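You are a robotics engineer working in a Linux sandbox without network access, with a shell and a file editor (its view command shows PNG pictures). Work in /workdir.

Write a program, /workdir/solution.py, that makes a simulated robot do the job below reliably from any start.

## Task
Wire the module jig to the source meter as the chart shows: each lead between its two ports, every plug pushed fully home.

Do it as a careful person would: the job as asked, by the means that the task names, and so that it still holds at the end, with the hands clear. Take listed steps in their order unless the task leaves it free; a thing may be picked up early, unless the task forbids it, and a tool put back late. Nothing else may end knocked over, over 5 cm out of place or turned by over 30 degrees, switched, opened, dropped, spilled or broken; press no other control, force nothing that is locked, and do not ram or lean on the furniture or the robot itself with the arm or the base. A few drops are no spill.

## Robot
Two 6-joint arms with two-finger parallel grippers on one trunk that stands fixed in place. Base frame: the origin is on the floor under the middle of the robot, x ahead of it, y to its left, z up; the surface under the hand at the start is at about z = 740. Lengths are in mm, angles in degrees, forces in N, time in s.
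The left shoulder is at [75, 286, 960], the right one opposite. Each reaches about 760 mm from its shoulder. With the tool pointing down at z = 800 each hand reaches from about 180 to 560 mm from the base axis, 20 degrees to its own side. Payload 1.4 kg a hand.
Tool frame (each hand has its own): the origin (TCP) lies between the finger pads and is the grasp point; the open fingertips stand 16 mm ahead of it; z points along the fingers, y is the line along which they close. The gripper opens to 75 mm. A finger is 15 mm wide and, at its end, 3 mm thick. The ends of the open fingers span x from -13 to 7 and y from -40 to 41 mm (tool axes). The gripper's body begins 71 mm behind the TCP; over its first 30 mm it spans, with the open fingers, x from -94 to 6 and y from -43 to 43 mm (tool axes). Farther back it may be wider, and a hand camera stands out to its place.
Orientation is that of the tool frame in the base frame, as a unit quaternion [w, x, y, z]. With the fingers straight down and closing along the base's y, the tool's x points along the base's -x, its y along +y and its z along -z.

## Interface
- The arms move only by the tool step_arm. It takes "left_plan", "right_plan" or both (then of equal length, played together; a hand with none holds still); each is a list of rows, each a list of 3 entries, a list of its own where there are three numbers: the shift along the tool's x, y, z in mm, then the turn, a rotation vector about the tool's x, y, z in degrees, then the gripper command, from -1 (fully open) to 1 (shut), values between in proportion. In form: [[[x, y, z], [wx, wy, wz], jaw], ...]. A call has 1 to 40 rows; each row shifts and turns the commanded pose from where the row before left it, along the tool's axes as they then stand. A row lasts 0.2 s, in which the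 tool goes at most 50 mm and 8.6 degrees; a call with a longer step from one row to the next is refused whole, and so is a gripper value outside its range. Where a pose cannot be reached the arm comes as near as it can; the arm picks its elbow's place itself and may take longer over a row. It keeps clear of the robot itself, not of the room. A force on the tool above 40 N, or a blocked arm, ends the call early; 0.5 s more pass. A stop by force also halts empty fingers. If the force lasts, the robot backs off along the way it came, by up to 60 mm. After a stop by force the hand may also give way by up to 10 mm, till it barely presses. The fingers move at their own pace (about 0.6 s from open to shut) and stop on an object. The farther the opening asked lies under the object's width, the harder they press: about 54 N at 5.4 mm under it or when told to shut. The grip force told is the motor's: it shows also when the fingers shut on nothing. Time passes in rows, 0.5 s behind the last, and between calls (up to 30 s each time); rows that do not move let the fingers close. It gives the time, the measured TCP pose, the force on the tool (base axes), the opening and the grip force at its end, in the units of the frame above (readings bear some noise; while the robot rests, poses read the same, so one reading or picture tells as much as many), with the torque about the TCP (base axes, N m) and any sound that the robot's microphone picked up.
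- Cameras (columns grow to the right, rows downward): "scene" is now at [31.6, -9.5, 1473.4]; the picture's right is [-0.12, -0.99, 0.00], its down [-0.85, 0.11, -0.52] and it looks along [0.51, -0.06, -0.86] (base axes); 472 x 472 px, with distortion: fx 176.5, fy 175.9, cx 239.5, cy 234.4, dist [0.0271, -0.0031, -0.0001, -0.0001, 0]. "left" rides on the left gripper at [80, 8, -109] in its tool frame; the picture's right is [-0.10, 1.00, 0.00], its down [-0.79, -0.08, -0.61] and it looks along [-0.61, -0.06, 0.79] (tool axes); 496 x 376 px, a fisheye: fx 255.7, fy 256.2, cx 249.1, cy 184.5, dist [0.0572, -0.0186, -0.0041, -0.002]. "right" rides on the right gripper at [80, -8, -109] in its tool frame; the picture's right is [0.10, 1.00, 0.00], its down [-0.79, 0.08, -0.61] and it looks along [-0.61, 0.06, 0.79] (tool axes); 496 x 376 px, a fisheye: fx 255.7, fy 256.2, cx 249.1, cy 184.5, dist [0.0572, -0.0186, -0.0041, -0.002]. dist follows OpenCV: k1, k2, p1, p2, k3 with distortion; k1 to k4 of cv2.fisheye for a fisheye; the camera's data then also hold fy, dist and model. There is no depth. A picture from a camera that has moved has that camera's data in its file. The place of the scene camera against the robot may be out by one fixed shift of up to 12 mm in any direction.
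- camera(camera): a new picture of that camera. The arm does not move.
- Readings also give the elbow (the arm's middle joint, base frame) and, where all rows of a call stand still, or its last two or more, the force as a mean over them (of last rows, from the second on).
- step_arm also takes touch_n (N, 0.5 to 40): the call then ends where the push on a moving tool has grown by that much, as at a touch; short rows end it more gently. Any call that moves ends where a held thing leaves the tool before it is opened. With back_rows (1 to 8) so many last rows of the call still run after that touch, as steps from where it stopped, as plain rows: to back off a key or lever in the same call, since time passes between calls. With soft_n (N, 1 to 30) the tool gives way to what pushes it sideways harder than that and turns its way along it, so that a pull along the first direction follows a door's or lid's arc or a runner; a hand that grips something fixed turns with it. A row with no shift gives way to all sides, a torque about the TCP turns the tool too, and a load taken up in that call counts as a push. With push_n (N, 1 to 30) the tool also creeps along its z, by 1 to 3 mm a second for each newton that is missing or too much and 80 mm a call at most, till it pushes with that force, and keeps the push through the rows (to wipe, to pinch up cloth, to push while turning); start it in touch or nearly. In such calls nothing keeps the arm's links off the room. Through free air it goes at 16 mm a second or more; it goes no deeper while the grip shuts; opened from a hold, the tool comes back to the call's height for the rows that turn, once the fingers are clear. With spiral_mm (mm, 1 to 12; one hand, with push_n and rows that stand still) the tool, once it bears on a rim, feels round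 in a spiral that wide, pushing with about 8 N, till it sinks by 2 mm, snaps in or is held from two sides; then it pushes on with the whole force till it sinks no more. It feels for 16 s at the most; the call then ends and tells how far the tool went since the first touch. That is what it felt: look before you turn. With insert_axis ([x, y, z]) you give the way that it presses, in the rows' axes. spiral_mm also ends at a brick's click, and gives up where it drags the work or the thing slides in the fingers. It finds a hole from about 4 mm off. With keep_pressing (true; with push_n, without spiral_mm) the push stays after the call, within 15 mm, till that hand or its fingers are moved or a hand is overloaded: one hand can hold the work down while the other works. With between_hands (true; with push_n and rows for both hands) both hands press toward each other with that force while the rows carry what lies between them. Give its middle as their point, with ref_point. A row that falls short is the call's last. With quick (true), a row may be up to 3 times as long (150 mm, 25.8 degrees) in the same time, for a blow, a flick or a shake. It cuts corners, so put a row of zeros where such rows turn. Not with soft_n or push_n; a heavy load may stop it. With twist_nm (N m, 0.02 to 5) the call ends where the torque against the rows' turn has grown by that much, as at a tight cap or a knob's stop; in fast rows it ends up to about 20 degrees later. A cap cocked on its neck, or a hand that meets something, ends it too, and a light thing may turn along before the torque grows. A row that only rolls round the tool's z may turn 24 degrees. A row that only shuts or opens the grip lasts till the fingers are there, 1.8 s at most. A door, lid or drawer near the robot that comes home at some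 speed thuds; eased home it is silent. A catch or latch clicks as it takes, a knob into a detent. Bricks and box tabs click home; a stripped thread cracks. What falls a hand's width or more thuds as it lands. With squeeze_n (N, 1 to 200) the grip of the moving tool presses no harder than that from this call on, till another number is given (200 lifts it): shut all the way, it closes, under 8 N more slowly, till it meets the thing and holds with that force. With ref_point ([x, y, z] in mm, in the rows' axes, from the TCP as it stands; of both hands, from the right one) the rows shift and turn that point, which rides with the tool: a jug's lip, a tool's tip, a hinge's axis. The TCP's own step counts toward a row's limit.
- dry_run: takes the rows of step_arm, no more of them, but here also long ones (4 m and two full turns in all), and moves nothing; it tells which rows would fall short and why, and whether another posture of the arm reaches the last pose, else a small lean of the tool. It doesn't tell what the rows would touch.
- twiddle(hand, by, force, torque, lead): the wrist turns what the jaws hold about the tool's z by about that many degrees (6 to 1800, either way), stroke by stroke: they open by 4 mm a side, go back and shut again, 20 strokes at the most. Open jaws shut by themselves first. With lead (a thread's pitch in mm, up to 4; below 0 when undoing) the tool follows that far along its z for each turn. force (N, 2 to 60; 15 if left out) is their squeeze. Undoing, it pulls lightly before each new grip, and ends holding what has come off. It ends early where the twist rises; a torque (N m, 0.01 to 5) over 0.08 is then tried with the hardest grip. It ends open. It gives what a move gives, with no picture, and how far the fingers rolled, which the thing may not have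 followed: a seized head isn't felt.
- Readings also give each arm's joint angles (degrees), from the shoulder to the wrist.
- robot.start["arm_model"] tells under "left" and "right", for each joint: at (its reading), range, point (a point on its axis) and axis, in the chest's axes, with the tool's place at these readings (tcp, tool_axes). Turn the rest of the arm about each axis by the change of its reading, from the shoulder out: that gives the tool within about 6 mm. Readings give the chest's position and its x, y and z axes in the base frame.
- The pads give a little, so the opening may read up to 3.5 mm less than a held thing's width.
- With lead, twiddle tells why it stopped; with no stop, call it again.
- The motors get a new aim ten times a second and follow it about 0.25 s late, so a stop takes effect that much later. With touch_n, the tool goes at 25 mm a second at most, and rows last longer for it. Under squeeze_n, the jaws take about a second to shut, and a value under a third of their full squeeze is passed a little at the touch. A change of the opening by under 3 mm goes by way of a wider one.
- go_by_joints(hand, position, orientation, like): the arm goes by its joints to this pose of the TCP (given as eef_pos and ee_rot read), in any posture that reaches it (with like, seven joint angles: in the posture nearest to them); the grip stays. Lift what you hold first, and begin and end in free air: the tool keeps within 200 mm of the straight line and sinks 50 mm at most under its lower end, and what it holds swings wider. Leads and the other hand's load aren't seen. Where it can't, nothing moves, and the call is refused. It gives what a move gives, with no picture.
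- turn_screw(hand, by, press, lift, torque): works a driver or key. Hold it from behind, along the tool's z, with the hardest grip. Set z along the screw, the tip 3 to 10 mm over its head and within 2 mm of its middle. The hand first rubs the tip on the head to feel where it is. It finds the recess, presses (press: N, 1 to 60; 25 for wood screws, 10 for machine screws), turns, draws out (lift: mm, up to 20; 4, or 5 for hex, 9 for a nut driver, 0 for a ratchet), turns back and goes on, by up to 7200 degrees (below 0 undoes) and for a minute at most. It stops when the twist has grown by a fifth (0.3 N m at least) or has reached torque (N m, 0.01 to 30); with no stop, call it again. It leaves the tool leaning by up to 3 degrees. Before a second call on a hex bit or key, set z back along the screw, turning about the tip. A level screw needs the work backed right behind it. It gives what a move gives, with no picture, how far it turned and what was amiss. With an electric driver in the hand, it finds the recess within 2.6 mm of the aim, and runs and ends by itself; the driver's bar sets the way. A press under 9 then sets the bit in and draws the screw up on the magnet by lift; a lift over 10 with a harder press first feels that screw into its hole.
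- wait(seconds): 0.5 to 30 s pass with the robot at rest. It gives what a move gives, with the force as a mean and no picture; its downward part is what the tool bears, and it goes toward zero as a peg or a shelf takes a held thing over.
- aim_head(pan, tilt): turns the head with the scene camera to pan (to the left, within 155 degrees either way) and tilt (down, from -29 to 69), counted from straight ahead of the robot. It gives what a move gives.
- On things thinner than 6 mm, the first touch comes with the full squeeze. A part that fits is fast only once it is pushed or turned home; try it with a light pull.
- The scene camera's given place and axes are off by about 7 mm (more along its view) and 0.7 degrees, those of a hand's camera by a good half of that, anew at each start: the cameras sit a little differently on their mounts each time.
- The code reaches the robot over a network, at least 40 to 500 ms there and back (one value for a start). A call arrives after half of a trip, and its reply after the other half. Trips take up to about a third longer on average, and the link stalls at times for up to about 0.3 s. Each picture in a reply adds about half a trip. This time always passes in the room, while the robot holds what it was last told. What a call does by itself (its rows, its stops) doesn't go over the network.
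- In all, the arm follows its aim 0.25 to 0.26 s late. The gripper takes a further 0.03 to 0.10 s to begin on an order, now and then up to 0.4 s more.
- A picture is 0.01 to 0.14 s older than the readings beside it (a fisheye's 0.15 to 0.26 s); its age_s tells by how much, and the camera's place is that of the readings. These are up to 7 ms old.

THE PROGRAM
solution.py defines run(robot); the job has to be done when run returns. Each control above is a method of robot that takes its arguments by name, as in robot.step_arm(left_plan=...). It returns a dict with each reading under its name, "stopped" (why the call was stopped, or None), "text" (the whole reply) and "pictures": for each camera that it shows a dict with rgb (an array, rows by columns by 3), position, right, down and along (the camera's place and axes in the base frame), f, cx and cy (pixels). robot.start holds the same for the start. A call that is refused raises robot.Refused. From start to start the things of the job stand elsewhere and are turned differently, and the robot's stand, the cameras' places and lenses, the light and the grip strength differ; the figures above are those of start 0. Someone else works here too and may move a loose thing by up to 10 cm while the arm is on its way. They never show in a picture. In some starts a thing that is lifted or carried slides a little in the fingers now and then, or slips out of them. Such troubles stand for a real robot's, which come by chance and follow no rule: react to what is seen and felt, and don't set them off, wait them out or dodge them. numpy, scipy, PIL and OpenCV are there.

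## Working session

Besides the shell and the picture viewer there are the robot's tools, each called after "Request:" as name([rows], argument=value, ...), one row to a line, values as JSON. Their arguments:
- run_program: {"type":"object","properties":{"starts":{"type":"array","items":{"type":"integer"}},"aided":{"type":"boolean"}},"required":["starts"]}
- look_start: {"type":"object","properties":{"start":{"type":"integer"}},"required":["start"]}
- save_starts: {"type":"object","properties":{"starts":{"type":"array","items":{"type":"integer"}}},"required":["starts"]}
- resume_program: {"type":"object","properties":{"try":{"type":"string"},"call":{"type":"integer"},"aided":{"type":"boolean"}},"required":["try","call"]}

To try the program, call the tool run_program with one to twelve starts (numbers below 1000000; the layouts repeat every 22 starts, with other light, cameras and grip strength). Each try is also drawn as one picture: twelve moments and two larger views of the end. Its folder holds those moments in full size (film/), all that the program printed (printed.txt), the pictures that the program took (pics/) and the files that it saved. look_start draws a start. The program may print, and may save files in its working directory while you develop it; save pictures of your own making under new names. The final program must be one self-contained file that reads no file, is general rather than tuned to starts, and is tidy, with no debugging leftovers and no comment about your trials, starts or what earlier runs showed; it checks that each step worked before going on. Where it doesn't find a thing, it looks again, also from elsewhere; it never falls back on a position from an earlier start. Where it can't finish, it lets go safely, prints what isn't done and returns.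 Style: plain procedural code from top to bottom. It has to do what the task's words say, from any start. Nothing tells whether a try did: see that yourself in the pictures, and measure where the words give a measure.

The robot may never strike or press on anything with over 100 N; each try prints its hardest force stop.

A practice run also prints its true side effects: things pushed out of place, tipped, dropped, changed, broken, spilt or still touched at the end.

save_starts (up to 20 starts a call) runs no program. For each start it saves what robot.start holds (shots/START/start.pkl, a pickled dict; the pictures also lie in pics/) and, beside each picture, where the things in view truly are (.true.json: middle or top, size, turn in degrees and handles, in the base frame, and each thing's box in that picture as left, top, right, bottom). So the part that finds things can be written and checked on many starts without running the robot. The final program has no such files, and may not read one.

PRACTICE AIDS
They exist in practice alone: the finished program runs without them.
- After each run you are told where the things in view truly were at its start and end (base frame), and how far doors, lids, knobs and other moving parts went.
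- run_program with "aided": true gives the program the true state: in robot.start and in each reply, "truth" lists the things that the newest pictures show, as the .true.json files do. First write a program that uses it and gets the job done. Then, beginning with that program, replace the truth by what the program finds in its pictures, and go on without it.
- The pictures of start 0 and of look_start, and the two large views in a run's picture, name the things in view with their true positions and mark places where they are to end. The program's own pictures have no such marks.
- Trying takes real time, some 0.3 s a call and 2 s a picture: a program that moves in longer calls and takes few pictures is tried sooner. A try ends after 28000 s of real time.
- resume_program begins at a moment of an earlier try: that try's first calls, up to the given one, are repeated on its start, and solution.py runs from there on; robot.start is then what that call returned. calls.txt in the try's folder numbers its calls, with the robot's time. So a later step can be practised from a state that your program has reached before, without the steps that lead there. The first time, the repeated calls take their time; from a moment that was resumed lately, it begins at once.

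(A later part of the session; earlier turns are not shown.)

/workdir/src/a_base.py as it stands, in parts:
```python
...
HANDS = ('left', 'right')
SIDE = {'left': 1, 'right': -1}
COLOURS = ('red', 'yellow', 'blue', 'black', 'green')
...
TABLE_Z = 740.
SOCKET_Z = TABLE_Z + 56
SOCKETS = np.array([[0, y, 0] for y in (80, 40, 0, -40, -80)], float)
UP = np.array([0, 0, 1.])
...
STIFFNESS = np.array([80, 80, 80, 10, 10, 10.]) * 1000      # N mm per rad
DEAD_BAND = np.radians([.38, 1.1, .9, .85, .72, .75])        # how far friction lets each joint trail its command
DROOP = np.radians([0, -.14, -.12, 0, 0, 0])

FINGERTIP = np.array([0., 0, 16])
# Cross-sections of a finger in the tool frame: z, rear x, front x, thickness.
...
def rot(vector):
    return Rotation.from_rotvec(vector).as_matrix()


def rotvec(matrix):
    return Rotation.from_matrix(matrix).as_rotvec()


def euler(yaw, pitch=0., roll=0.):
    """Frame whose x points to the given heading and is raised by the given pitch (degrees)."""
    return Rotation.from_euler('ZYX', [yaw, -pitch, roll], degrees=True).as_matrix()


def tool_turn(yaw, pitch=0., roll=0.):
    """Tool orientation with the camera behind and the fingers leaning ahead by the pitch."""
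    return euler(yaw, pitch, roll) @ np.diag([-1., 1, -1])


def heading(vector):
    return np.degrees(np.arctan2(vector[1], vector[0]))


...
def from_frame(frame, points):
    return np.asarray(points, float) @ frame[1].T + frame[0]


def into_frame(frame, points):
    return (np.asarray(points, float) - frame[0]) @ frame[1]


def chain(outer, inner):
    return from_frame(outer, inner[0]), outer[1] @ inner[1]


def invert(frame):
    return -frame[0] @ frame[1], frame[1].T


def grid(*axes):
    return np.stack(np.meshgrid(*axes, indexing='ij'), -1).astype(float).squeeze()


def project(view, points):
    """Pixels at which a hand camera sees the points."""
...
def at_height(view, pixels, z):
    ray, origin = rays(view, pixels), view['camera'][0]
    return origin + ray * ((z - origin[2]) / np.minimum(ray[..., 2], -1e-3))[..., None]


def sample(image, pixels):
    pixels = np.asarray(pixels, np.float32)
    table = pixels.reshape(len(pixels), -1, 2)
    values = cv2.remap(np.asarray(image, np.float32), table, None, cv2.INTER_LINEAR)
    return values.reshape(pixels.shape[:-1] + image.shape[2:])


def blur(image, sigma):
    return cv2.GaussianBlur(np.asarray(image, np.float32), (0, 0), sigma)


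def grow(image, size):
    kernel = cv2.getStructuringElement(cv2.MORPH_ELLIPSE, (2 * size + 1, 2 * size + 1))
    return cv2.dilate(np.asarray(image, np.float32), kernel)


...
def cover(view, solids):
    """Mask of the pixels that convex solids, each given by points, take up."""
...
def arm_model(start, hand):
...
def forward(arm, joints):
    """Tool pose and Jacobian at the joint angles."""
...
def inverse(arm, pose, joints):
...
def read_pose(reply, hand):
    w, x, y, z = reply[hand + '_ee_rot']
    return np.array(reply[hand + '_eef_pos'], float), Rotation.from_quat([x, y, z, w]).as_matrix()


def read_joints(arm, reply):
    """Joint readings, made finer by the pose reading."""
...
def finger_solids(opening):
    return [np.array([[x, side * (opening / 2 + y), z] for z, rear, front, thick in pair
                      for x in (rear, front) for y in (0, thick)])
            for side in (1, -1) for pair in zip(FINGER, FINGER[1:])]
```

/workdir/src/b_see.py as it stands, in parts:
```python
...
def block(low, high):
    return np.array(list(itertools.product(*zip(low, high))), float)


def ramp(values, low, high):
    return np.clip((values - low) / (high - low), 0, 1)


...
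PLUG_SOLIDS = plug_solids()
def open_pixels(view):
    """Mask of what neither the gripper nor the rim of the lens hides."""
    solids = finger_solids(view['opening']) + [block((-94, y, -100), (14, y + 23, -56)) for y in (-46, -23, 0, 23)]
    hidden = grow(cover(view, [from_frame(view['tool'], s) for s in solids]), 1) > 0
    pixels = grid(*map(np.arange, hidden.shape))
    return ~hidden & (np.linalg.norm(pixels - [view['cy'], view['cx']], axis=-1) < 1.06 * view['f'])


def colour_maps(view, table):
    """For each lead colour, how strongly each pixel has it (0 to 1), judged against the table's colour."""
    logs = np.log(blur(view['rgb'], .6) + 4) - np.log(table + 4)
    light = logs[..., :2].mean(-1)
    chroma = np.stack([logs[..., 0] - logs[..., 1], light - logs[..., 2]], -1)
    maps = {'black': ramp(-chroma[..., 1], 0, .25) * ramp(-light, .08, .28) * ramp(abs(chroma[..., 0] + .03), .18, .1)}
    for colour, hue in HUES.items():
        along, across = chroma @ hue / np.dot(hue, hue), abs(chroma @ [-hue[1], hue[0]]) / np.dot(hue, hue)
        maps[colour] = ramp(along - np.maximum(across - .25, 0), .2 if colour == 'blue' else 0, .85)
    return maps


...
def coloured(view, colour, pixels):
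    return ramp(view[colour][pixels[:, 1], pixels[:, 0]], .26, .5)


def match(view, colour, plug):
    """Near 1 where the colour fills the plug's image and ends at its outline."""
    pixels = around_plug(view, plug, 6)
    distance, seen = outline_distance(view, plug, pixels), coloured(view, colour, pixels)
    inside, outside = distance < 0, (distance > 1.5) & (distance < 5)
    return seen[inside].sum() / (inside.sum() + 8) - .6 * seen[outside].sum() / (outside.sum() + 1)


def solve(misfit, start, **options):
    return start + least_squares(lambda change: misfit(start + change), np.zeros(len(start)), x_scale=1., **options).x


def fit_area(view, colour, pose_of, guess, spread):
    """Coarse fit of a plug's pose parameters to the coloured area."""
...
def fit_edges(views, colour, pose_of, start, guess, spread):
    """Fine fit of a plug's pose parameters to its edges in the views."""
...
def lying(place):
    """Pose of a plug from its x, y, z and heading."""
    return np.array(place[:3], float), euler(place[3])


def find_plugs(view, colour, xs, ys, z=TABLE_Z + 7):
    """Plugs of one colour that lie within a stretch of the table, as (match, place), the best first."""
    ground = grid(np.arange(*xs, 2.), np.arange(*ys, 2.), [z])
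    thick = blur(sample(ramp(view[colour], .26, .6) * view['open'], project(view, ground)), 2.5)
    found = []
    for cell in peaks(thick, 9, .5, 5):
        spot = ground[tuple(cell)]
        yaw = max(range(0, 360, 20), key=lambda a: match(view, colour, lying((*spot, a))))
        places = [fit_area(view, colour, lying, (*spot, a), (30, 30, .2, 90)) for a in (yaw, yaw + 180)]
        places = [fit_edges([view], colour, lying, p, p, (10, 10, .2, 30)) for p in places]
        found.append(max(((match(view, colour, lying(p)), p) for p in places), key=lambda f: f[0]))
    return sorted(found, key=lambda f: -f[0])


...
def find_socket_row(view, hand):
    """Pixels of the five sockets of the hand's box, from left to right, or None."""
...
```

```bash
cd /workdir && df -h . | tail -1 && python - <<'E'
s=open('src/a_base.py').read()
s=s.replace('''def tool_turn(yaw, pitch=0., roll=0.):
    """Tool orientation with the camera behind and the fingers leaning ahead by the pitch."""
    return euler(yaw, pitch, roll) @ np.diag([-1., 1, -1])''','''def tool_turn(yaw, pitch, roll=0.):
    """Tool orientation with the camera behind, the fingers leaning ahead by the pitch, rolled about the heading."""
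    return euler(yaw, 0, roll) @ euler(0, pitch) @ np.diag([-1., 1, -1])''')
s=s.replace("DROOP = np.radians([0, -.14, -.12, 0, 0, 0])\n","DROOP = np.radians([0, -.14, -.12, 0, 0, 0])\nPLAY = np.radians([.18, 0, 0, 0, 0, 0])                     # how far a joint trails its reading\n")
open('src/a_base.py','w').write(s)
s=open('src/b_see.py').read()
s=s.replace('''    return ramp(view[colour][pixels[:, 1], pixels[:, 0]], .26, .5)''','''    """Whether the pixels have the colour (0 to 1). Black must also stand out from the shadows among them."""
    values = view[colour][pixels[:, 1], pixels[:, 0]]
    least = max(.22, .58 * np.percentile(values, 90)) if colour == 'black' and len(values) else .26
    return ramp(values, least, least + .2)''').replace("ramp(-chroma[..., 1], 0, .25)","ramp(-chroma[..., 1], 0, .3)").replace("ramp(view[colour], .26, .6)","ramp(view[colour], .22, .5)")
open('src/b_see.py','w').write(s)
E
cat > src/c_move.py <<'E'
from b_see import *
# ---------------------------------------------------------------- moving

def new_arm(robot, hand):
    pose, picture = read_pose(robot.start, hand), robot.start['pictures'][hand]
    camera = np.array(picture['position']), rot(rotvec(np.transpose([picture[k] for k in ('right', 'down', 'along')])))
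    arm = {'robot': robot, 'hand': hand, 'model': arm_model(robot.start, hand), 'reply': robot.start,
           'command': pose, 'opening': 75, 'offsets': np.zeros(6), 'slack': np.zeros(6),
           'mount': chain(invert(pose), camera), 'lens': {k: picture[k] for k in ('f', 'fy', 'cx', 'cy', 'dist')}}
    arm['joints'] = arm['rest'] = read_joints(arm, robot.start)
    return arm


def true_joints(arm):
    return arm['joints'] + arm['offsets'] - arm['slack']


def tool_pose(arm):
    return forward(arm, true_joints(arm))[0]


def width(arm):
    return arm['reply'][arm['hand'] + '_width']


def shifted(pose, shift):
    return pose[0] + shift, pose[1]


def reachable(arm, pose):
    """Whether the pose keeps every joint off its stops and the elbow well bent."""
    joints = inverse(arm, pose, arm['rest'])
    low, high = arm['model']['range'] + arm['offsets']
    return (np.linalg.norm(forward(arm, joints)[0][0] - pose[0]) < 1 and joints[2] > np.radians(25)
            and min((joints - low).min(), (high - joints).min()) > np.radians(4))


def follow(arm, commands, **options):
    """Plays joint commands, one a row. Gives whether they all ran."""
    rows, poses, pose = [], [], arm['command']
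    for command in commands:
        goal = forward(arm, command)[0]
        shift, turn = goal[0] - pose[0], rotvec(pose[1].T @ goal[1])
        count = int(max(np.linalg.norm(shift) / 48, np.degrees(np.linalg.norm(turn)) / 8.4)) + 1
        for _ in range(count):
            rows.append([(shift @ pose[1] / count).tolist(), np.degrees(turn / count).tolist(),
                         1 - arm['opening'] / 37.5])
            pose = pose[0] + shift / count, pose[1] @ rot(turn / count)
            poses.append(pose)
    for first in range(0, len(rows), 40):
        reply = arm['robot'].step_arm(**{arm['hand'] + '_plan': rows[first:first + 40]}, **options)
        joints = read_joints(arm, reply)
        arm.update(reply=reply, joints=joints, slack=np.clip(arm['slack'] + joints - arm['joints'], -PLAY, PLAY),
                   command=read_pose(reply, arm['hand']) if reply['stopped'] else poses[first:first + 40][-1])
        if reply['stopped']:
            return False
    return True


def move(arm, *poses, opening=None, speed=30, exact=True):
    """Goes through the poses in straight lines, each joint led by its dead band. An exact move ends slowly."""
    if opening is not None:
        arm['opening'] = opening
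    joints, lead, commands = true_joints(arm), np.zeros(6), []
    start = tool_pose(arm)
    for index, goal in enumerate(poses):
        shift, turn = goal[0] - start[0], rotvec(goal[1] @ start[1].T)
        length = max(np.linalg.norm(shift), 250 * np.linalg.norm(turn))
        steps = [1, 1, 1, 1.5] if exact and index == len(poses) - 1 else [6]
        while sum(steps) < length:
            steps.append(min(1.6 * steps[-1], speed))
        for part in np.cumsum(steps[::-1]) / sum(steps):
            ahead = inverse(arm, (start[0] + part * shift, rot(part * turn) @ start[1]), joints)
            lead = np.where(abs(ahead - joints) > 1e-4, np.sign(ahead - joints), lead)
            if not commands:
                commands.append(arm['joints'] + DROOP + .8 * lead * DEAD_BAND)
            commands.append(ahead - arm['offsets'] + DROOP + lead * (DEAD_BAND + PLAY))
            joints = ahead
        start = goal
    return follow(arm, commands + commands[-1:])


def grip(arm, opening):
    """Works the fingers while the arm rests, slack, where it is."""
    arm['opening'] = opening
    follow(arm, [arm['joints'] + DROOP] * 4)


def push_command(arm, pose, force):
    """The joint command that makes the soft arm exert the force at that pose without tilting the tool."""
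    joints = inverse(arm, pose, true_joints(arm))
    tool, jacobian = forward(arm, joints)
    lead = np.sign(np.linalg.solve(jacobian, np.r_[force, 0, 0, 0])) * [0, 1, 1, 0, 0, 0]
    torques = jacobian.T @ np.r_[force, np.cross(10 * tool[1][:, 2], force)]
    return joints - arm['offsets'] + arm['slack'] + DROOP + lead * DEAD_BAND + torques / STIFFNESS


def posed(arm, view):
    """The view with the poses of tool and camera that the arm's calibration gives."""
    tool = forward(arm, view['joints'] + arm['offsets'])[0]
    return dict(view, tool=tool, camera=chain(tool, arm['mount']), **arm['lens'])


def look(arm):
    picture = arm['robot'].camera(camera=arm['hand'])['pictures'][arm['hand']]
    view = posed(arm, {'rgb': np.asarray(picture['rgb']), 'joints': arm['joints'] - arm['slack'], 'opening': width(arm)})
    view['open'] = open_pixels(view)
    if 'table' in arm:
        view.update(colour_maps(view, arm['table']))
    return view


# ---------------------------------------------------------------- calibrating

def fingertip_pixel(view, grey, side):
    y = side * (view['opening'] / 2 + 1.5)
    tip, knuckle = project(view, from_frame(view['tool'], [[5, y, 16], [6, y + 2 * side, -10]]))
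    along = (tip - knuckle) / np.linalg.norm(tip - knuckle)
    pixels = tip + grid(np.arange(-55, 28, .25), np.arange(-25, 25, .25)) @ [along, [-along[1], along[0]]]
    patch = sample(grey, pixels)
    dark = patch < (np.percentile(patch[:80], 15) + np.median(patch[180:])) / 2
    _, labels, stats, _ = cv2.connectedComponentsWithStats(dark.astype(np.uint8))
    cells = np.argwhere(labels == 1 + np.argmax(stats[1:, cv2.CC_STAT_AREA]))
    end = cells[:, 0].max()
    return pixels[end, round(cells[cells[:, 0] > end - 10, 1].mean())]


def remounted(mount, change):
    return mount[0] + change[:3], rot(np.radians(change[3:])) @ mount[1]


def fingertip_misfit(arm, mount):
    return (project(dict(arm['lens'], camera=mount), [[5, 39, 16], [5, -39, 16]]) - arm['fingertips']).ravel() / .25


def calibrate_camera(arm):
    """Finds how the camera truly sits by the open fingertips, seen against the far wall."""
    side, greys = SIDE[arm['hand']], []
    for yaw, pitch in ((0, 66), (-10, 70), (-20, 62), (8, 58), (0, 20), (-15, 0)):
        move(arm, (np.array([370, 220 * side, 1010]), tool_turn(yaw * side, pitch)), opening=75, exact=False)
        view = look(arm)
        greys.append(blur(view['rgb'].max(2), .5))
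        single, arm['fingertips'] = [np.array([fingertip_pixel(view, grey, s) for s in (1, -1)])
                                     for grey in (greys[-1], np.max(greys[:-1] or greys, 0))]
        fit = least_squares(lambda c: np.r_[fingertip_misfit(arm, remounted(arm['mount'], c)), c / MOUNT_SPREAD],
                            np.zeros(6))
        if len(greys) > 1 and abs(single - arm['fingertips']).max() < 1.5 and fit.cost < 15:
            arm['mount'] = remounted(arm['mount'], fit.x)
            return True
    return False


MOUNT_SPREAD = np.array([4, 4, 4, .5, .5, .5])


def fit_arm_and_box(arm, views):
    """Finds the errors of the joint readings and the place of the box from views of its sockets."""
    first = from_frame((at_height(posed(arm, views[0]), views[0]['row'][2], SOCKET_Z), np.eye(3)), np.zeros(3))

    def box_of(values):
        return first + values[6:9], euler(values[9])

    def misfit(values):
        trial = dict(arm, offsets=np.radians(values[:6]))
        errors = np.array([project(posed(trial, v), from_frame(box_of(values), SOCKETS)) - v['row'] for v in views])
        common = errors.mean(1, keepdims=True)
        return np.r_[(errors - common).ravel() / .35, common.ravel() / .8, values / [.8, 1, 1, 2, 2, 2, 99, 99, 1, 5]]

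    fit = least_squares(misfit, np.zeros(10), loss='soft_l1', f_scale=2)
    arm.update(offsets=np.radians(fit.x[:6]), box=box_of(fit.x))


FACE_YS, FACE_ZS = np.arange(-108, 108.1, .5), np.arange(-50, 16.1, .5)


def calibrate_arm(arm):
    """Finds the hand's box, calibrates the arm on its sockets and keeps a picture of its face."""
    hand, side, views = arm['hand'], SIDE[arm['hand']], []

    def see_sockets(pose):
        if reachable(arm, pose) and move(arm, pose, opening=0):
            view = look(arm)
            view['row'] = find_socket_row(view, hand)
            if view['row'] is not None:
                views.append(view)
                fit_arm_and_box(arm, views)

    for x, y, z in ((390, 170, 930), (340, 100, 920), (340, 250, 920), (440, 170, 930)):
        if not views:
            see_sockets((np.array([x, y * side, z]), tool_turn(0, 36)))
    if not views:
        return False
    for x, y, z, yaw, pitch in ((-190, 40, 180, 0, 22), (-90, 0, 125, 0, 14), (-120, 70, 85, -30, 32),
                                (-110, 25, 75, 52, 30), (-70, 60, 60, 0, 32), (-60, -20, 52, 0, 32)):
        see_sockets(chain(arm['box'], ([x, y * side, z], tool_turn(yaw * side, pitch))))
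    view = posed(arm, views[-1])
    plane = from_frame(arm['box'], grid([0], FACE_YS, FACE_ZS))
    sockets = project(view, from_frame(arm['box'], SOCKETS))
    trim = cv2.estimateAffinePartial2D(sockets, view['row'])[0]
    arm['face'] = sample(view['rgb'].min(2), project(view, plane) @ trim[:, :2].T + trim[:, 2])
    return len(views) > 3
E
cat > src/d_task.py <<'E'
from c_move import *
# ---------------------------------------------------------------- surveying the table

BOX = (0, -112, -56), (135, 112, 27)
BENCH_X, BENCH_Y = (-275, 60), 330          # the bench, from a box: along its x, and outward


def seated(arm, colour, depth=18.):
    """Pose of a plug whose pin is that deep in its socket."""
    return chain(arm['box'], (SOCKETS[arm['ports'][colour]] + [depth - 34, 0, 0], np.eye(3)))


def lookout(arm, variant=0):
    x, y, z, yaw, pitch = ((-200, 45, 175, 0, 10), (-150, 110, 130, -12, 4), (-150, 10, 130, 12, 4))[variant % 3]
    side = SIDE[arm['hand']]
    return chain(arm['box'], ([x, y * side, z], tool_turn(yaw * side, pitch)))


def rise(arm, height=880):
    pose = tool_pose(arm)
    return shifted(pose, UP * max(height - pose[0][2], 0))


def go_to_lookout(arm, variant=0):
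    goal = lookout(arm, variant)
    if np.linalg.norm(tool_pose(arm)[0] - goal[0]) > 15:
        if tool_pose(arm)[0][2] < 840:
            move(arm, rise(arm, 850), exact=False)
        move(arm, rise(arm), goal, opening=0)


def learn_table_colour(arm):
    go_to_lookout(arm)
    view = look(arm)
    spots = from_frame(arm['box'], grid(np.arange(-200, -40, 5), np.arange(-150, 150, 5), [TABLE_Z - SOCKET_Z]))
    arm['table'] = np.median(sample(view['rgb'], project(view, spots)).reshape(-1, 3), 0)


def look_at_table(arm, arms):
    """A view in which the boxes and the plugs in them are masked."""
    view = look(arm)
    solids = [from_frame(a['box'], block((BOX[0][0], y, BOX[0][2]), (BOX[1][0], y + 28, BOX[1][2])))
              for a in arms for y in range(-112, 112, 28)]
    solids += [from_frame(seated(a, c), PLUG_SOLIDS[0]) for a in arms for c in a['filled']]
    solids = [s for s in solids if into_frame(view['camera'], s)[:, 2].min() > 0]
    view['open'] &= grow(cover(view, solids), 3) == 0
    return view


def survey(arms, variant=0):
    """Looks at the table from both hands and gives the loose plugs, each with the arm whose box it is for."""
    seen = {colour: [] for colour in COLOURS}
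    for arm in arms:
        go_to_lookout(arm, variant)
    for arm in arms:
        view = arm['overview'] = look_at_table(arm, arms)
        x, y, side = *arm['box'][0][:2], SIDE[arm['hand']]
        for colour in COLOURS:
            if any(colour not in a['filled'] for a in arms):
                for score, place in find_plugs(view, colour, x + np.array(BENCH_X),
                                               sorted([y - 230 * side, y + BENCH_Y * side])):
                    if score > .55:
                        seen[colour].append((score - abs(place[1] - view['camera'][0][1]) / 1500, place))
    plugs = []
    for colour in COLOURS:
        waiting, places = [a for a in arms if colour not in a['filled']], []
        for _, place in sorted(seen[colour], key=lambda s: -s[0]):
            if len(places) < len(waiting) and all(np.linalg.norm(place[:2] - p[:2]) > 30 for p in places):
                places.append(place)
        places.sort(key=lambda p: -p[1])
        if len(places) == 1:
            waiting.sort(key=lambda a: abs(a['box'][0][1] - places[0][1]))
        plugs += [{'colour': colour, 'arm': a, 'place': p} for a, p in zip(waiting, places)]
    return plugs


# ---------------------------------------------------------------- picking up

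GRIP_X = -8.        # where along the plug the fingertips stand, so that they clear the box when it is home
GRASPS = sorted(({'yaw': yaw, 'pitch': pitch, 'roll': roll, 'opening': 26 + .3 * abs(yaw),
                  'cost': abs(yaw) + 1.3 * (32 - pitch) + abs(roll)}
                 for yaw in (0, 10, -10, 20, -20, 30, -30) for pitch in (32, 26, 20, 14)
                 for roll in (0, 8, -8, 16, -16, 24, -24)), key=lambda g: g['cost'])


def gripper_points(opening):
    fingers = [np.linspace(s[:4], s[4:], 6).reshape(-1, 3) for s in finger_solids(opening)]
    sides = [np.linspace(f[1::4], f[3::4], 7).reshape(-1, 3) for f in fingers]
    body = grid(np.linspace(-94, 14, 10), [-46, 0, 46], [-110, -62]).reshape(-1, 3)
    camera = grid([62, 80, 98], [-24, -8, 8, 24], [-130, -110, -92]).reshape(-1, 3)
    return np.vstack(fingers + sides + [body, camera])


def obstacles(arms, extra=()):
    """Blocks that the gripper keeps off, as (frame, low corner, high corner)."""
    blocks = [(a['box'], *BOX) for a in arms] + [(arms[0]['box'], (-900, BENCH_Y - 10, -900), (900, 900, 900))]
    filled = [(a, c) for a in arms for c in a['filled']] + list(extra)
    return blocks + [(seated(a, c), (-42, -7, -8), (16, 7, 7)) for a, c in filled]


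def clearance(pose, opening, blocks):
    points, least = from_frame(pose, gripper_points(opening)), np.inf
    for frame, low, high in blocks:
        local = into_frame(frame, points)
        least = min(least, np.linalg.norm(local - np.clip(local, low, high), axis=1).min())
    return least


def grasp_pose(place, grasp, height=0.):
    """Tool pose over a lying plug, the lower fingertip that high above the plug's underside."""
    turn = tool_turn(place[3] + grasp['yaw'], grasp['pitch'], grasp['roll'])
    lowest = (block((-5, -12, 16), (5, 12, 16)) @ turn[2]).min()
    position = from_frame(lying(place), [grasp.get('along', GRIP_X), 0, 0]) - turn @ (FINGERTIP - [0, 0, 1])
    return np.r_[position[:2], place[2] - 7 + height - lowest], turn


def choose_grasp(arm, place, blocks, grasps=GRASPS):
    for grasp in grasps:
        poses = [grasp_pose(place, grasp, height) for height in (0, 25, 50)]
        if all(clearance(p, grasp['opening'], blocks) > 6 for p in poses) and reachable(arm, poses[0]):
            return grasp
    return None


def in_hand(hold):
    """Pose of a held plug in the tool frame, from its place beside the fingertips and its pitch."""
    turn = tool_turn(0, hold[3]).T
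    return FINGERTIP + turn @ hold[:3], turn


def measure_hold(view, colour, hold, spread):
    def pose_of(values):
        return chain(view['tool'], in_hand(values))

    found = fit_edges([view], colour, pose_of, fit_area(view, colour, pose_of, hold, spread), hold, spread)
    return found, match(view, colour, pose_of(found))


def pick_up(arm, arms, colour, place, grasp):
    """Steers the fingers onto a lying plug by sight and lifts it. Gives how it is held, or None."""
    hover = grasp_pose(place, grasp, 60)
    if not move(arm, rise(arm), shifted(hover, 50 * UP), hover, opening=grasp['opening']):
        return None
    views = [look_at_table(arm, arms)]
    spread = (25, 25, 1.5, 10)
    place = fit_edges(views, colour, lying, fit_area(views[0], colour, lying, place, spread), place, spread)
    if match(views[0], colour, lying(place)) < .55 or not move(arm, grasp_pose(place, grasp, 20)):
        return None
    views.append(look_at_table(arm, arms))
    place = fit_edges(views[1:], colour, lying, fit_area(views[1], colour, lying, place, (8, 8, .2, 2)), place, spread)
    place = fit_edges(views, colour, lying, place, place, (8, 8, 3, 5))
    goal = fit_edges(views[1:], colour, lying, place, place, (5, 5, .05, 1))
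    for attempt in range(3):
        pose = grasp_pose(goal, grasp, -1.5)
        via = [shifted(tool_pose(arm), 4 * UP)] if attempt else []
        if not move(arm, *via, shifted(pose, (5 if attempt else 18) * UP), pose, speed=6):
            return None
        view = look_at_table(arm, arms)
        goal = fit_edges([view], colour, lying, fit_area(view, colour, lying, goal, (8, 8, .2, 5)), goal, (8, 8, .5, 5))
        miss = (grasp_pose(goal, grasp)[0] - view['tool'][0]) @ lying(goal)[1]
        if abs(miss[0]) < 3 and abs(miss[1]) < 4:
            break
    grip(arm, 0)
    tool = tool_pose(arm)
    pitch = np.degrees(np.arctan2(-tool[1][2, 0], -tool[1][2, 2]))
    if not 11.5 < width(arm) < 15.5 or not move(arm, shifted(tool, 35 * UP), speed=15, exact=False):
        return None
    hold, score = measure_hold(look(arm), colour, np.array([miss[0] - GRIP_X, 0, 4.3 + min(miss[2], 0), pitch]), (5, .5, 1, 2))
    return hold if score > .5 and width(arm) > 11 else None


def let_go(arm):
    grip(arm, 26)
    pose = tool_pose(arm)
    move(arm, shifted(pose, 30 * UP + 8 * pose[1][:, 0]), speed=12, exact=False)


# ---------------------------------------------------------------- plugging in

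def detail(face, valid):
    """The fine contrast of a picture of a box's face."""
    logs, weight = np.log(face + 8), valid.astype(np.float32)
    return np.clip(blur(logs, 1) - blur(logs * weight, 6) / (blur(weight, 6) + 1e-3), -.25, .25) * weight


def socket_drift(arm, view, colour, hold):
    """How far the face, around the socket, appears from where the arm's readings put it (box frame), or None."""
    plugs = [chain(view['tool'], in_hand(hold))] + [seated(arm, c) for c in arm['filled']]
    hidden = grow(~view['open'] | cover(view, [from_frame(p, s) for p in plugs for s in PLUG_SOLIDS]), 2)
    pixels = project(view, from_frame(arm['box'], grid([0], FACE_YS, FACE_ZS)))
    near = np.exp(-((grid(FACE_YS, FACE_ZS) - SOCKETS[arm['ports'][colour], 1:]) ** 2).sum(-1) / (2 * 45 ** 2))
    valid = sample(1 - hidden, pixels) > .9
    seen = detail(sample(view['rgb'].min(2), pixels), valid)
    known = np.pad(detail(arm['face'], arm['face'] > 0), 20)
    weight = (near * valid).astype(np.float32)
    score = cv2.matchTemplate(known, seen * weight, cv2.TM_CCORR) / np.sqrt(
        abs(cv2.matchTemplate(known ** 2, weight, cv2.TM_CCORR)) * (seen ** 2 * weight).sum() + 1e-6)
    cell = np.unravel_index(score.argmax(), score.shape)
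    return np.r_[0, (20 - np.array(cell)) / 2] if score.max() > .35 else None


def plug_in(arm, colour, hold):
    """Brings the held plug to its socket and pushes it home. Gives whether it snapped in."""
    axes, drift = arm['box'][1], np.zeros(3)

    def tool_at(depth, aside=(0, 0, 0)):
        return chain(shifted(seated(arm, colour, depth), axes @ (drift + aside)), invert(in_hand(hold)))

    def pin():
        tip = from_frame(chain(tool_pose(arm), in_hand(hold)), [34, 0, 0])
        return into_frame(arm['box'], tip) - SOCKETS[arm['ports'][colour]] - drift

    def push(depth, forces):
        return follow(arm, [push_command(arm, tool_at(depth, aside), f * axes[:, 0]) for f in forces])

    if not move(arm, rise(arm, 850), shifted(tool_at(-45), 45 * UP), shifted(tool_at(-26), 25 * UP), tool_at(-22)):
        return False
    for aside in np.array([[0, 0, 0], [0, 0, 2.5], [0, 0, -2.5], [0, 2.5, 0], [0, -2.5, 0], [0, 0, 5], [0, 0, -5]]):
        for depth in (-10, -3):
            view = look(arm)
            found = socket_drift(arm, view, colour, hold)
            drift = drift if found is None else found
            if not move(arm, tool_at(depth, aside)) or width(arm) < 11:
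                return False
        for _ in range(3):
            if np.linalg.norm((pin() - aside)[1:]) > 1.2 and pin()[0] < 0:
                move(arm, tool_at(-2, aside))
        push(3, (.5, 1, 2, 3, 3))
        if pin()[0] > 2:
            push(10, (3, 5, 7, 8, 8))
        if pin()[0] > 6:
            for force in (18, 24):
                push(18, (8, 11, 14, 16, force, force, force, force, 12, 6, 2, 0))
                if 'snap' in arm['reply']['text']:
                    return True
            return False
        if not move(arm, tool_at(-16)):
            return False
    return False


def run(robot):
    arms = [new_arm(robot, hand) for hand in HANDS]
    for arm in arms:
        move(arm, (np.array([280, 290 * SIDE[arm['hand']], 990]), tool_turn(0, 10)), exact=False)
    for arm in arms:
        if not (calibrate_camera(arm) and calibrate_arm(arm)):
            print('Not done: calibration')
            return
        learn_table_colour(arm)
        arm['filled'] = []
    arms[0]['ports'] = dict(zip(COLOURS, range(5)))
    arms[1]['ports'] = dict(zip(COLOURS, (1, 0, 3, 4, 2)))
    failures = {}
    for turn in range(ROUNDS):
        plugs, options = survey(arms), []
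        for plug in plugs:
            arm, colour, place = plug['arm'], plug['colour'], plug['place']
            grasp = choose_grasp(arm, place, obstacles(arms))
            drag = sum(max(np.linalg.norm(p['place'][:2] - seated(arm, colour, -30)[0][:2]) - 440, 0)
                       for p in plugs if p is not plug and p['colour'] == colour)
            if grasp:
                options.append((3 * drag - place[0] + 150 * failures.get((arm['hand'], colour), 0), plug, grasp))
        if not options:
            break
        _, plug, grasp = min(options, key=lambda o: o[0])
        arm, colour = plug['arm'], plug['colour']
        hold = pick_up(arm, arms, colour, plug['place'], grasp)
        if hold is not None and plug_in(arm, colour, hold):
            arm['filled'].append(colour)
        else:
            failures[arm['hand'], colour] = failures.get((arm['hand'], colour), 0) + 1
        let_go(arm)
        look(arm)

ROUNDS = 4
E
cat > build.py <<'E'
import glob,sys,re
parts=[open(f).read() for f in sorted(glob.glob('/workdir/src/[a-z]_*.py'))]
src=parts[0].rstrip('\n')+''.join('\n\n\n'+p.split('\n',1)[1].rstrip('\n') for p in parts[1:])+'\n'
open('/workdir/prog.py','w').write(src)
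open('/workdir/solution.py','w').write(src if 'final' in sys.argv else src+'\n\n'+open('/workdir/trace_tail.py').read()+'\n'+'\n'.join(a for a in sys.argv[1:])+'\n')
E
cat > trace_tail.py <<'E'
import pickle as _pk, re as _re, traceback as _tb
np.set_printoptions(precision=1,suppress=True,linewidth=220)
_L={'calls':[],'n':0,'truth':None,'views':[],'d':0,'ev':[],'t':0}
def _s(x):
    if isinstance(x,np.ndarray): return '['+' '.join('%.1f'%v for v in x.ravel())+']' if x.size<12 else '..'
    if isinstance(x,(float,np.floating)): return '%.2f'%x
    if isinstance(x,dict): return x['hand'][0].upper() if 'hand' in x else '#%s'%x.get('n') if 'rgb' in x else '{'+' '.join(_s(v) for v in x.values())+'}'
    if isinstance(x,(list,tuple)): return '('+' '.join(_s(v) for v in x)+')'
    return '' if callable(x) else str(x)
def _p(*a): print('%d '%_L['n']+' '*_L['d']+' '.join(_s(x) for x in a))
def _true(colour,near):
    T=_L['truth'] or []; P=[t for t in T if t['name']==colour+' plug']; K=[t['corners'] for t in T if t['name']==colour+' lead']
    if not P: return None
    t=min(P,key=lambda t:np.linalg.norm(np.array(t['centre'])-near[:3])); c=np.array(t['centre'],float); y=0
    if K: K=np.array(K[0]); y=heading(c-K[np.argmin(abs(np.linalg.norm((K-c)[:,:2],axis=1)-31))])
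    return np.r_[c,y,t['tilt']]
class _R:
    def __init__(s,r): s.r=r; s.start=r.start; s.Refused=r.Refused
    def __getattr__(s,name):
        def f(**k):
            o=getattr(s.r,name)(**k); _L['n']+=1; _L['t']=o.get('time',_L['t'])
            if name=='camera': _L['truth']=o.get('truth')
            _L['calls'].append((name,k,dict(o,pictures={c:{a:b for a,b in p.items() if a!='rgb'} for c,p in o['pictures'].items()})))
            x=[l for l in o['text'].split('\n') if _re.search('heard|leant|short|slid|slip',l)]
            if name!='camera' and (o['stopped'] or x): _p('!!',str(o['stopped'])[:160],str(x)[:160])
            return o
        return f
def _wrap(name,post=None,pre=False):
    if name not in globals(): return
    f=globals()[name]
    def g(*a,**k):
        if pre: _p(name,*[x for x in a if not isinstance(x,list)],'t=%d'%_L['t'])
        _L['d']+=pre; o=f(*a,**k); _L['d']-=pre
        if post: post(o,*a)
        else: _p(name,'->',o)
        return o
    globals()[name]=g
def _look(v,arm):
    v['n']=_L['n']; _L['views'].append({k:x for k,x in v.items() if k not in COLOURS+('rgb','open')}|{'hand':arm['hand'],'table':arm.get('table'),'truth':_L['truth']})
    _L.setdefault('arms',{})[arm['hand']]={k:x for k,x in arm.items() if k not in('robot','overview','reply')}
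def _edges(o,views,colour,pose_of,*a):
    if _L['d']:
        P=pose_of(o); _L['ev'].append((views[-1]['n'],colour,P)); t=_true(colour,P[0])
        _p('fit',len(views),o,match(views[-1],colour,P),*([] if t is None else ['err',(P[0]-t[:3])@euler(heading(P[1][:,0])),'tilt',int(t[4])]),'tipz',from_frame(views[-1]['tool'],[5,0,16])[2])
def _follow(o,arm,cmds,*a):
    if _L.get('in'): _p('  tool',into_frame(arm['box'],tool_pose(arm)[0]),np.degrees(rotvec(tool_pose(arm)[1]@tool_turn(0,32).T)),width(arm),np.array(arm['reply'][arm['hand']+'_force']))
_wrap('look',_look); _wrap('fit_edges',_edges); _wrap('socket_drift')
_wrap('grip',lambda o,arm,w:_p('grip',w,width(arm),arm['reply'][arm['hand']+'_finger_force']))
_wrap('calibrate_camera',lambda o,arm:_p('cam',o,arm['mount'][0]))
_wrap('fit_arm_and_box',lambda o,arm,v:_p('cal',len(v),np.degrees(arm['offsets']),arm['box'][0],heading(arm['box'][1][:,0]),np.array([np.linalg.norm(project(posed(arm,w),from_frame(arm['box'],SOCKETS))-w['row'],axis=1).max() for w in v])) if len(v)>5 else 0)
_wrap('survey',lambda o,*a:_p('survey',*['%s-%s%s'%(p['arm']['hand'][0],p['colour'][:3],str(p['place'][[0,1,3]].round().astype(int).tolist()).replace(' ','')) for p in o]))
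_wrap('follow',_follow)
for _n in ('pick_up','plug_in','put_down','drag_by_cable'): _wrap(_n,pre=True)
_pi=plug_in
def plug_in(*a):
    _L['in']=_L.get('verbose',1); o=_pi(*a); _L['in']=0; return o
_run=run
def run(robot):
    try: _run(_R(robot))
    except Exception: print(_tb.format_exc())
    _pk.dump(dict(_L,start=robot.start),open('log.pkl','wb')); print(' '*2500)
E
python build.py && python -c "import prog"
```

```text
/dev/vda        252G  1.8G   80G   3% /
```

Request:
run_program(starts=[1,10], aided=true)

```text
start 1: the program ran to its end; ended at 278 s after 141 calls; force stops 0; side effects: none; picture: runs/013_start1/film.png
truly, at the start (base frame, mm): red lead middle [362.0, -30.0, 743.0]; red plug middle [362.0, 230.0, 747.0], turned -91.0 degrees; red plug middle [359.0, -290.0, 747.0], turned 88.0 degrees; yellow lead middle [280.0, 49.0, 743.0]; yellow plug middle [287.0, 309.0, 747.0], turned -93.0 degrees; yellow plug middle [271.0, -211.0, 747.0], turned 86.0 degrees; blue lead middle [419.0, 93.0, 743.0]; blue plug middle [430.0, 352.0, 747.0], turned -92.0 degrees; blue plug middle [406.0, -167.0, 747.0], turned 88.0 degrees; black lead middle [400.0, -5.0, 743.0]; black plug middle [379.0, 252.0, 747.0], turned -72.0 degrees; black plug middle [392.0, -265.0, 747.0], turned 88.0 degrees; green lead middle [343.0, 98.0, 743.0]; green plug middle [347.0, 358.0, 747.0], turned -92.0 degrees; green plug middle [339.0, -162.0, 747.0], turned 89.0 degrees
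truly, at the end (base frame, mm): red lead middle [361.0, 8.0, 754.0]; red plug middle [360.0, 237.0, 747.0], turned -145.0 degrees; red plug middle [475.0, -97.0, 796.0], turned -144.0 degrees; yellow lead middle [280.0, 49.0, 743.0]; yellow plug middle [287.0, 309.0, 747.0], turned -93.0 degrees; yellow plug middle [271.0, -211.0, 747.0], turned 86.0 degrees; blue lead middle [389.0, 14.0, 766.0]; blue plug middle [475.0, 203.0, 796.0], turned 170.0 degrees; blue plug middle [475.0, -177.0, 796.0], turned -180.0 degrees; black lead middle [381.0, 1.0, 755.0]; black plug middle [475.0, 163.0, 796.0], turned -87.0 degrees; black plug middle [393.0, -246.0, 747.0], turned 152.0 degrees; green lead middle [343.0, 98.0, 743.0]; green plug middle [347.0, 358.0, 747.0], turned -91.0 degrees; green plug middle [339.0, -162.0, 747.0], turned 91.0 degrees; wiring chart middle [774.0, -7.0, 873.0], turned -99.0 degrees

start 10: the program ran to its end; ended at 354 s after 197 calls; force stops 0; side effects: none; picture: runs/013_start10/film.png
truly, at the start (base frame, mm): red lead middle [393.0, -169.0, 743.0]; red plug middle [365.0, 89.0, 747.0], turned -78.0 degrees; red plug middle [436.0, -425.0, 747.0], turned 118.0 degrees; yellow lead middle [289.0, 4.0, 743.0]; yellow plug middle [291.0, 264.0, 747.0], turned -91.0 degrees; yellow plug middle [286.0, -256.0, 747.0], turned 87.0 degrees; blue lead middle [441.0, 20.0, 743.0]; blue plug middle [460.0, 279.0, 747.0], turned -164.0 degrees; blue plug middle [378.0, -227.0, 749.0], turned 154.0 degrees; black lead middle [353.0, -141.0, 743.0]; black plug middle [326.0, 117.0, 747.0], turned -85.0 degrees; black plug middle [380.0, -400.0, 747.0], turned 95.0 degrees; green lead middle [407.0, -67.0,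 743.0]; green plug middle [373.0, 190.0, 747.0], turned -80.0 degrees; green plug middle [437.0, -325.0, 747.0], turned 99.0 degrees
truly, at the end (base frame, mm): red lead middle [386.0, -146.0, 754.0]; red plug middle [358.0, 80.0, 747.0], turned -171.0 degrees; red plug middle [475.0, -197.0, 796.0], turned 122.0 degrees; yellow lead middle [289.0, 4.0, 743.0]; yellow plug middle [291.0, 264.0, 747.0], turned -91.0 degrees; yellow plug middle [286.0, -256.0, 747.0], turned 87.0 degrees; blue lead middle [381.0, -61.0, 763.0]; blue plug middle [475.0, 103.0, 796.0], turned -123.0 degrees; blue plug middle [409.0, -303.0, 756.0], turned -139.0 degrees; black lead middle [360.0, -142.0, 743.0]; black plug middle [326.0, 114.0, 747.0], turned -111.0 degrees; black plug middle [379.0, -397.0, 747.0], turned 164.0 degrees; green lead middle [418.0, -62.0, 749.0]; green plug middle [371.0, 183.0, 747.0], turned -165.0 degrees; green plug middle [475.0, -237.0, 796.0], turned -148.0 degrees; wiring chart middle [720.0, -69.0, 873.0], turned -87.0 degrees
```

```bash
cd /workdir && cut -c1-170 runs/013_start1/printed.txt | head -150
```

```text
6 cam True [86.3 10.2 -111.3]
18 cal 6 [-0.0 0.2 -0.1 1.7 0.0 1.7] [482.5 201.5 795.6] -0.29 [0.7 1.1 0.6 0.9 0.5 0.4]
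20 cal 7 [-0.0 0.2 -0.1 1.5 0.1 1.8] [483.2 201.6 795.6] -0.09 [0.9 1.0 0.7 1.0 0.6 0.5 0.7]
26 cam True [78.4 -8.1 -105.8]
38 cal 6 [0.0 0.1 0.3 4.8 0.0 3.0] [468.5 -134.3 796.1] -0.11 [0.4 0.4 1.2 0.7 0.7 0.5]
40 cal 7 [-0.0 -0.0 0.5 4.8 0.0 2.9] [467.9 -134.5 795.9] 0.04 [0.3 0.4 1.0 0.8 0.8 0.6 0.5]
44 survey l-red[347,227,91] r-red[336,-286,270] l-yel[274,306,87] r-yel[248,-207,269] l-blu[413,348,88] r-blu[383,-163,267] l-bla[363,248,105] r-bla[217,193,91] l-gre[332
44 pick_up L blue [413.3 347.9 747.0 88.5] {0 32 0 26.00 0.00} t=84
46  fit 1 [424.2 349.7 746.7 88.8] 0.95 err [-2.4 5.7 -0.3] tilt 90 tipz 800.61
48  fit 1 [424.4 350.5 746.3 89.2] 0.94 err [-1.6 5.6 -0.7] tilt 90 tipz 760.70
48  fit 2 [424.4 350.4 746.3 89.1] 0.94 err [-1.7 5.6 -0.7] tilt 90 tipz 760.70
48  fit 1 [424.4 350.6 746.3 89.2] 0.94 err [-1.5 5.5 -0.7] tilt 90 tipz 760.70
50  fit 1 [424.1 350.9 746.2 89.0] 0.87 err [-1.2 5.9 -0.8] tilt 90 tipz 740.39
51  grip 0 13.50 49.90
53  fit 1 [8.5 -0.1 3.3 32.0] 0.77 err [0.2 5.7 0.1] tilt 90 tipz 774.17
53 pick_up -> [8.5 -0.1 3.3 32.0]
53 plug_in L blue [8.5 -0.1 3.3 32.0] t=103
54    tool [-73.3 4.0 8.5] [-0.1 0.3 0.1] 13.50 [0.2 -0.6 2.0]
55  socket_drift -> [0.0 2.5 0.0]
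56    tool [-61.5 3.2 9.1] [-0.1 0.3 -0.2] 13.50 [-3.7 0.5 -0.2]
57  socket_drift -> [0.0 -0.5 0.0]
58    tool [-54.5 1.3 9.5] [0.1 0.4 0.1] 13.50 [-2.2 1.3 1.0]
59    tool [-52.2 -0.2 11.3] [0.1 -0.2 -0.4] 13.50 [-0.1 -0.4 -1.4]
60    tool [-45.4 -0.8 10.5] [0.4 -0.4 -0.2] 13.50 [-5.6 2.1 -0.5]
61    tool [-35.3 0.2 10.3] [0.1 -1.2 0.3] 13.50 [-8.8 1.4 -2.6]
62  !! None ['heard: snap']
62    tool [-30.8 -1.2 9.6] [-0.1 -0.6 0.3] 13.50 [-0.5 0.0 -0.6]
62 plug_in -> True
63 grip 26 26.50 0.00
69 survey l-red[354,227,92] r-red[329,-286,270] l-yel[280,306,88] r-yel[243,-208,268] r-blu[375,-161,250] l-bla[370,249,105] r-bla[360,-261,267] l-gre[339,356,89] r-gre[3
69 pick_up R blue [375.1 -160.9 747.0 249.6] {30 26 0 35.00 37.80} t=134
71  fit 1 [384.4 -160.7 746.8 250.7] 0.96 err [5.3 -22.1 -0.2] tilt 90 tipz 801.19
73  fit 1 [384.9 -162.7 746.3 251.0] 0.95 err [6.9 -21.0 -0.7] tilt 90 tipz 761.00
73  fit 2 [384.2 -160.1 747.9 250.9] 0.94 err [4.7 -22.5 0.9] tilt 90 tipz 761.00
73  fit 1 [384.4 -160.7 747.9 251.2] 0.94 err [5.1 -22.2 0.9] tilt 90 tipz 761.00
75  fit 1 [383.9 -159.6 747.3 250.8] 0.92 err [4.4 -22.9 0.3] tilt 90 tipz 740.64
76  grip 0 13.50 50.50
78  fit 1 [16.6 -0.5 4.1 25.8] 0.88 err [-8.1 -22.5 2.7] tilt 92 tipz 783.37
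78 pick_up -> [16.6 -0.5 4.1 25.8]
78 plug_in R blue [16.6 -0.5 4.1 25.8] t=152
79    tool [-81.7 -39.0 11.0] [0.1 6.3 0.4] 13.50 [-0.4 0.5 1.8]
80  socket_drift -> [0.0 -0.5 -0.5]
81    tool [-68.8 -38.4 9.6] [0.3 6.5 0.7] 13.50 [-3.3 -0.2 0.3]
82  socket_drift -> [0.0 -0.5 -0.5]
83    tool [-61.1 -39.7 10.4] [-0.2 6.1 0.3] 13.50 [-2.8 -1.3 0.1]
84    tool [-53.2 -40.2 10.7] [-0.4 5.9 -0.1] 13.50 [-5.3 -0.6 0.1]
85    tool [-45.0 -41.0 11.4] [-0.5 5.4 -0.4] 13.50 [-11.5 -2.0 0.1]
86  !! None ['heard: snap']
86    tool [-40.9 -39.5 11.2] [-0.4 6.1 -0.1] 13.50 [-2.3 0.0 3.1]
86 plug_in -> True
87 grip 26 26.50 0.00
93 survey l-red[347,228,91] r-red[337,-286,270] l-yel[274,306,87] r-yel[249,-207,269] l-bla[218,482,456] r-bla[362,253,106] l-gre[332,354,88] r-gre[317,-157,270]
93 pick_up R red [336.5 -286.1 747.0 270.1] {0 32 0 26.00 0.00} t=181
95  fit 1 [335.5 -289.2 747.7 269.2] 0.96 err [-0.5 -23.5 0.7] tilt 90 tipz 800.16
97  fit 1 [335.5 -289.5 747.6 269.3] 0.92 err [-0.2 -23.5 0.6] tilt 90 tipz 760.92
97  fit 2 [335.5 -289.1 747.9 269.3] 0.92 err [-0.6 -23.5 0.9] tilt 90 tipz 760.92
97  fit 1 [335.5 -289.2 747.9 269.3] 0.92 err [-0.6 -23.5 0.9] tilt 90 tipz 760.92
99  fit 1 [335.5 -288.8 747.9 269.5] 0.73 err [-1.0 -23.5 0.9] tilt 90 tipz 741.60
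100  grip 0 13.50 49.50
102  fit 1 [7.5 -0.0 3.5 31.6] 0.68 err [-0.8 -22.4 2.4] tilt 90 tipz 778.13
102 pick_up -> [7.5 -0.0 3.5 31.6]
102 plug_in R red [7.5 -0.0 3.5 31.6] t=199
103    tool [-72.5 37.8 11.0] [-0.2 0.8 0.2] 13.50 [0.4 0.6 1.9]
104  socket_drift -> [0.0 -2.5 -0.5]
105    tool [-59.1 39.5 11.6] [0.3 0.4 0.5] 13.50 [-3.2 -2.5 0.4]
106  socket_drift -> [0.0 0.0 -0.5]
107    tool [-54.1 39.7 10.8] [0.3 0.4 -0.1] 13.50 [-3.0 -2.2 0.1]
108    tool [-53.0 39.3 10.8] [-0.1 0.4 0.4] 13.50 [-3.8 -2.7 0.4]
109    tool [-50.7 41.2 12.2] [0.4 0.0 -0.0] 13.50 [-2.0 -1.4 1.7]
110    tool [-51.9 40.1 11.4] [-0.0 0.3 0.4] 13.50 [-1.6 -1.2 1.2]
111    tool [-47.9 41.2 10.9] [-0.3 0.2 0.4] 13.50 [-7.7 -2.8 1.2]
112    tool [-35.3 39.4 10.4] [-0.0 -0.6 -0.6] 13.50 [-8.9 -1.4 -0.8]
113  !! None ['heard: snap']
113    tool [-31.2 41.3 9.4] [-0.1 -0.1 -0.2] 13.50 [-1.8 0.1 2.5]
113 plug_in -> True
114 grip 26 26.50 0.00
120 survey l-red[345,233,107] l-yel[272,306,87] r-yel[248,-207,269] l-bla[360,254,106] r-bla[508,-12,185] l-gre[330,355,88] r-gre[316,-157,270]
120 pick_up L black [359.6 254.2 747.0 105.6] {-10 26 0 29.00 17.80} t=234
122  fit 1 [371.4 253.5 746.9 106.4] 0.84 err [-1.4 7.3 -0.1] tilt 90 tipz 799.46
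124  fit 1 [371.4 253.3 747.5 107.1] 0.81 err [-1.6 7.4 0.5] tilt 90 tipz 759.88
124  fit 2 [371.4 253.0 747.6 106.7] 0.81 err [-2.0 7.5 0.6] tilt 90 tipz 759.88
124  fit 1 [371.4 253.1 747.6 107.0] 0.81 err [-1.8 7.4 0.6] tilt 90 tipz 759.88
126  fit 1 [372.0 250.9 747.3 106.8] 0.82 err [-4.1 7.5 0.3] tilt 90 tipz 753.23
127  grip 0 13.20 49.90
129  fit 1 [8.0 -0.3 -8.5 26.6] 0.89 err [-0.5 6.0 0.3] tilt 90 tipz 787.52
129 pick_up -> [8.0 -0.3 -8.5 26.6]
129 plug_in L black [8.0 -0.3 -8.5 26.6] t=252
130    tool [-70.6 -36.1 22.3] [-0.2 5.6 0.3] 13.20 [-0.1 -0.4 1.5]
131  socket_drift -> [0.0 2.0 0.5]
132    tool [-61.1 -35.8 22.1] [-0.1 6.0 -0.1] 13.20 [-3.4 0.4 0.9]
133  socket_drift -> [0.0 -0.5 0.5]
134    tool [-52.8 -39.0 22.3] [0.1 5.7 0.1] 13.20 [-2.6 2.0 -0.6]
135    tool [-50.6 -40.8 22.7] [-0.0 5.5 -0.4] 13.20 [-3.2 1.5 0.2]
136    tool [-45.7 -42.1 23.2] [0.0 5.0 -0.3] 13.20 [-3.7 1.4 0.6]
137    tool [-34.1 -41.5 22.4] [-0.3 4.0 0.4] 13.20 [-11.2 1.7 -1.5]
138  !! None ['heard: snap']
138    tool [-29.3 -41.7 22.9] [-0.1 4.7 -0.1] 13.20 [-0.1 0.0 -1.7]
138 plug_in -> True
139 grip 26 26.20 0.10
                                                                                                                                                                          
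```

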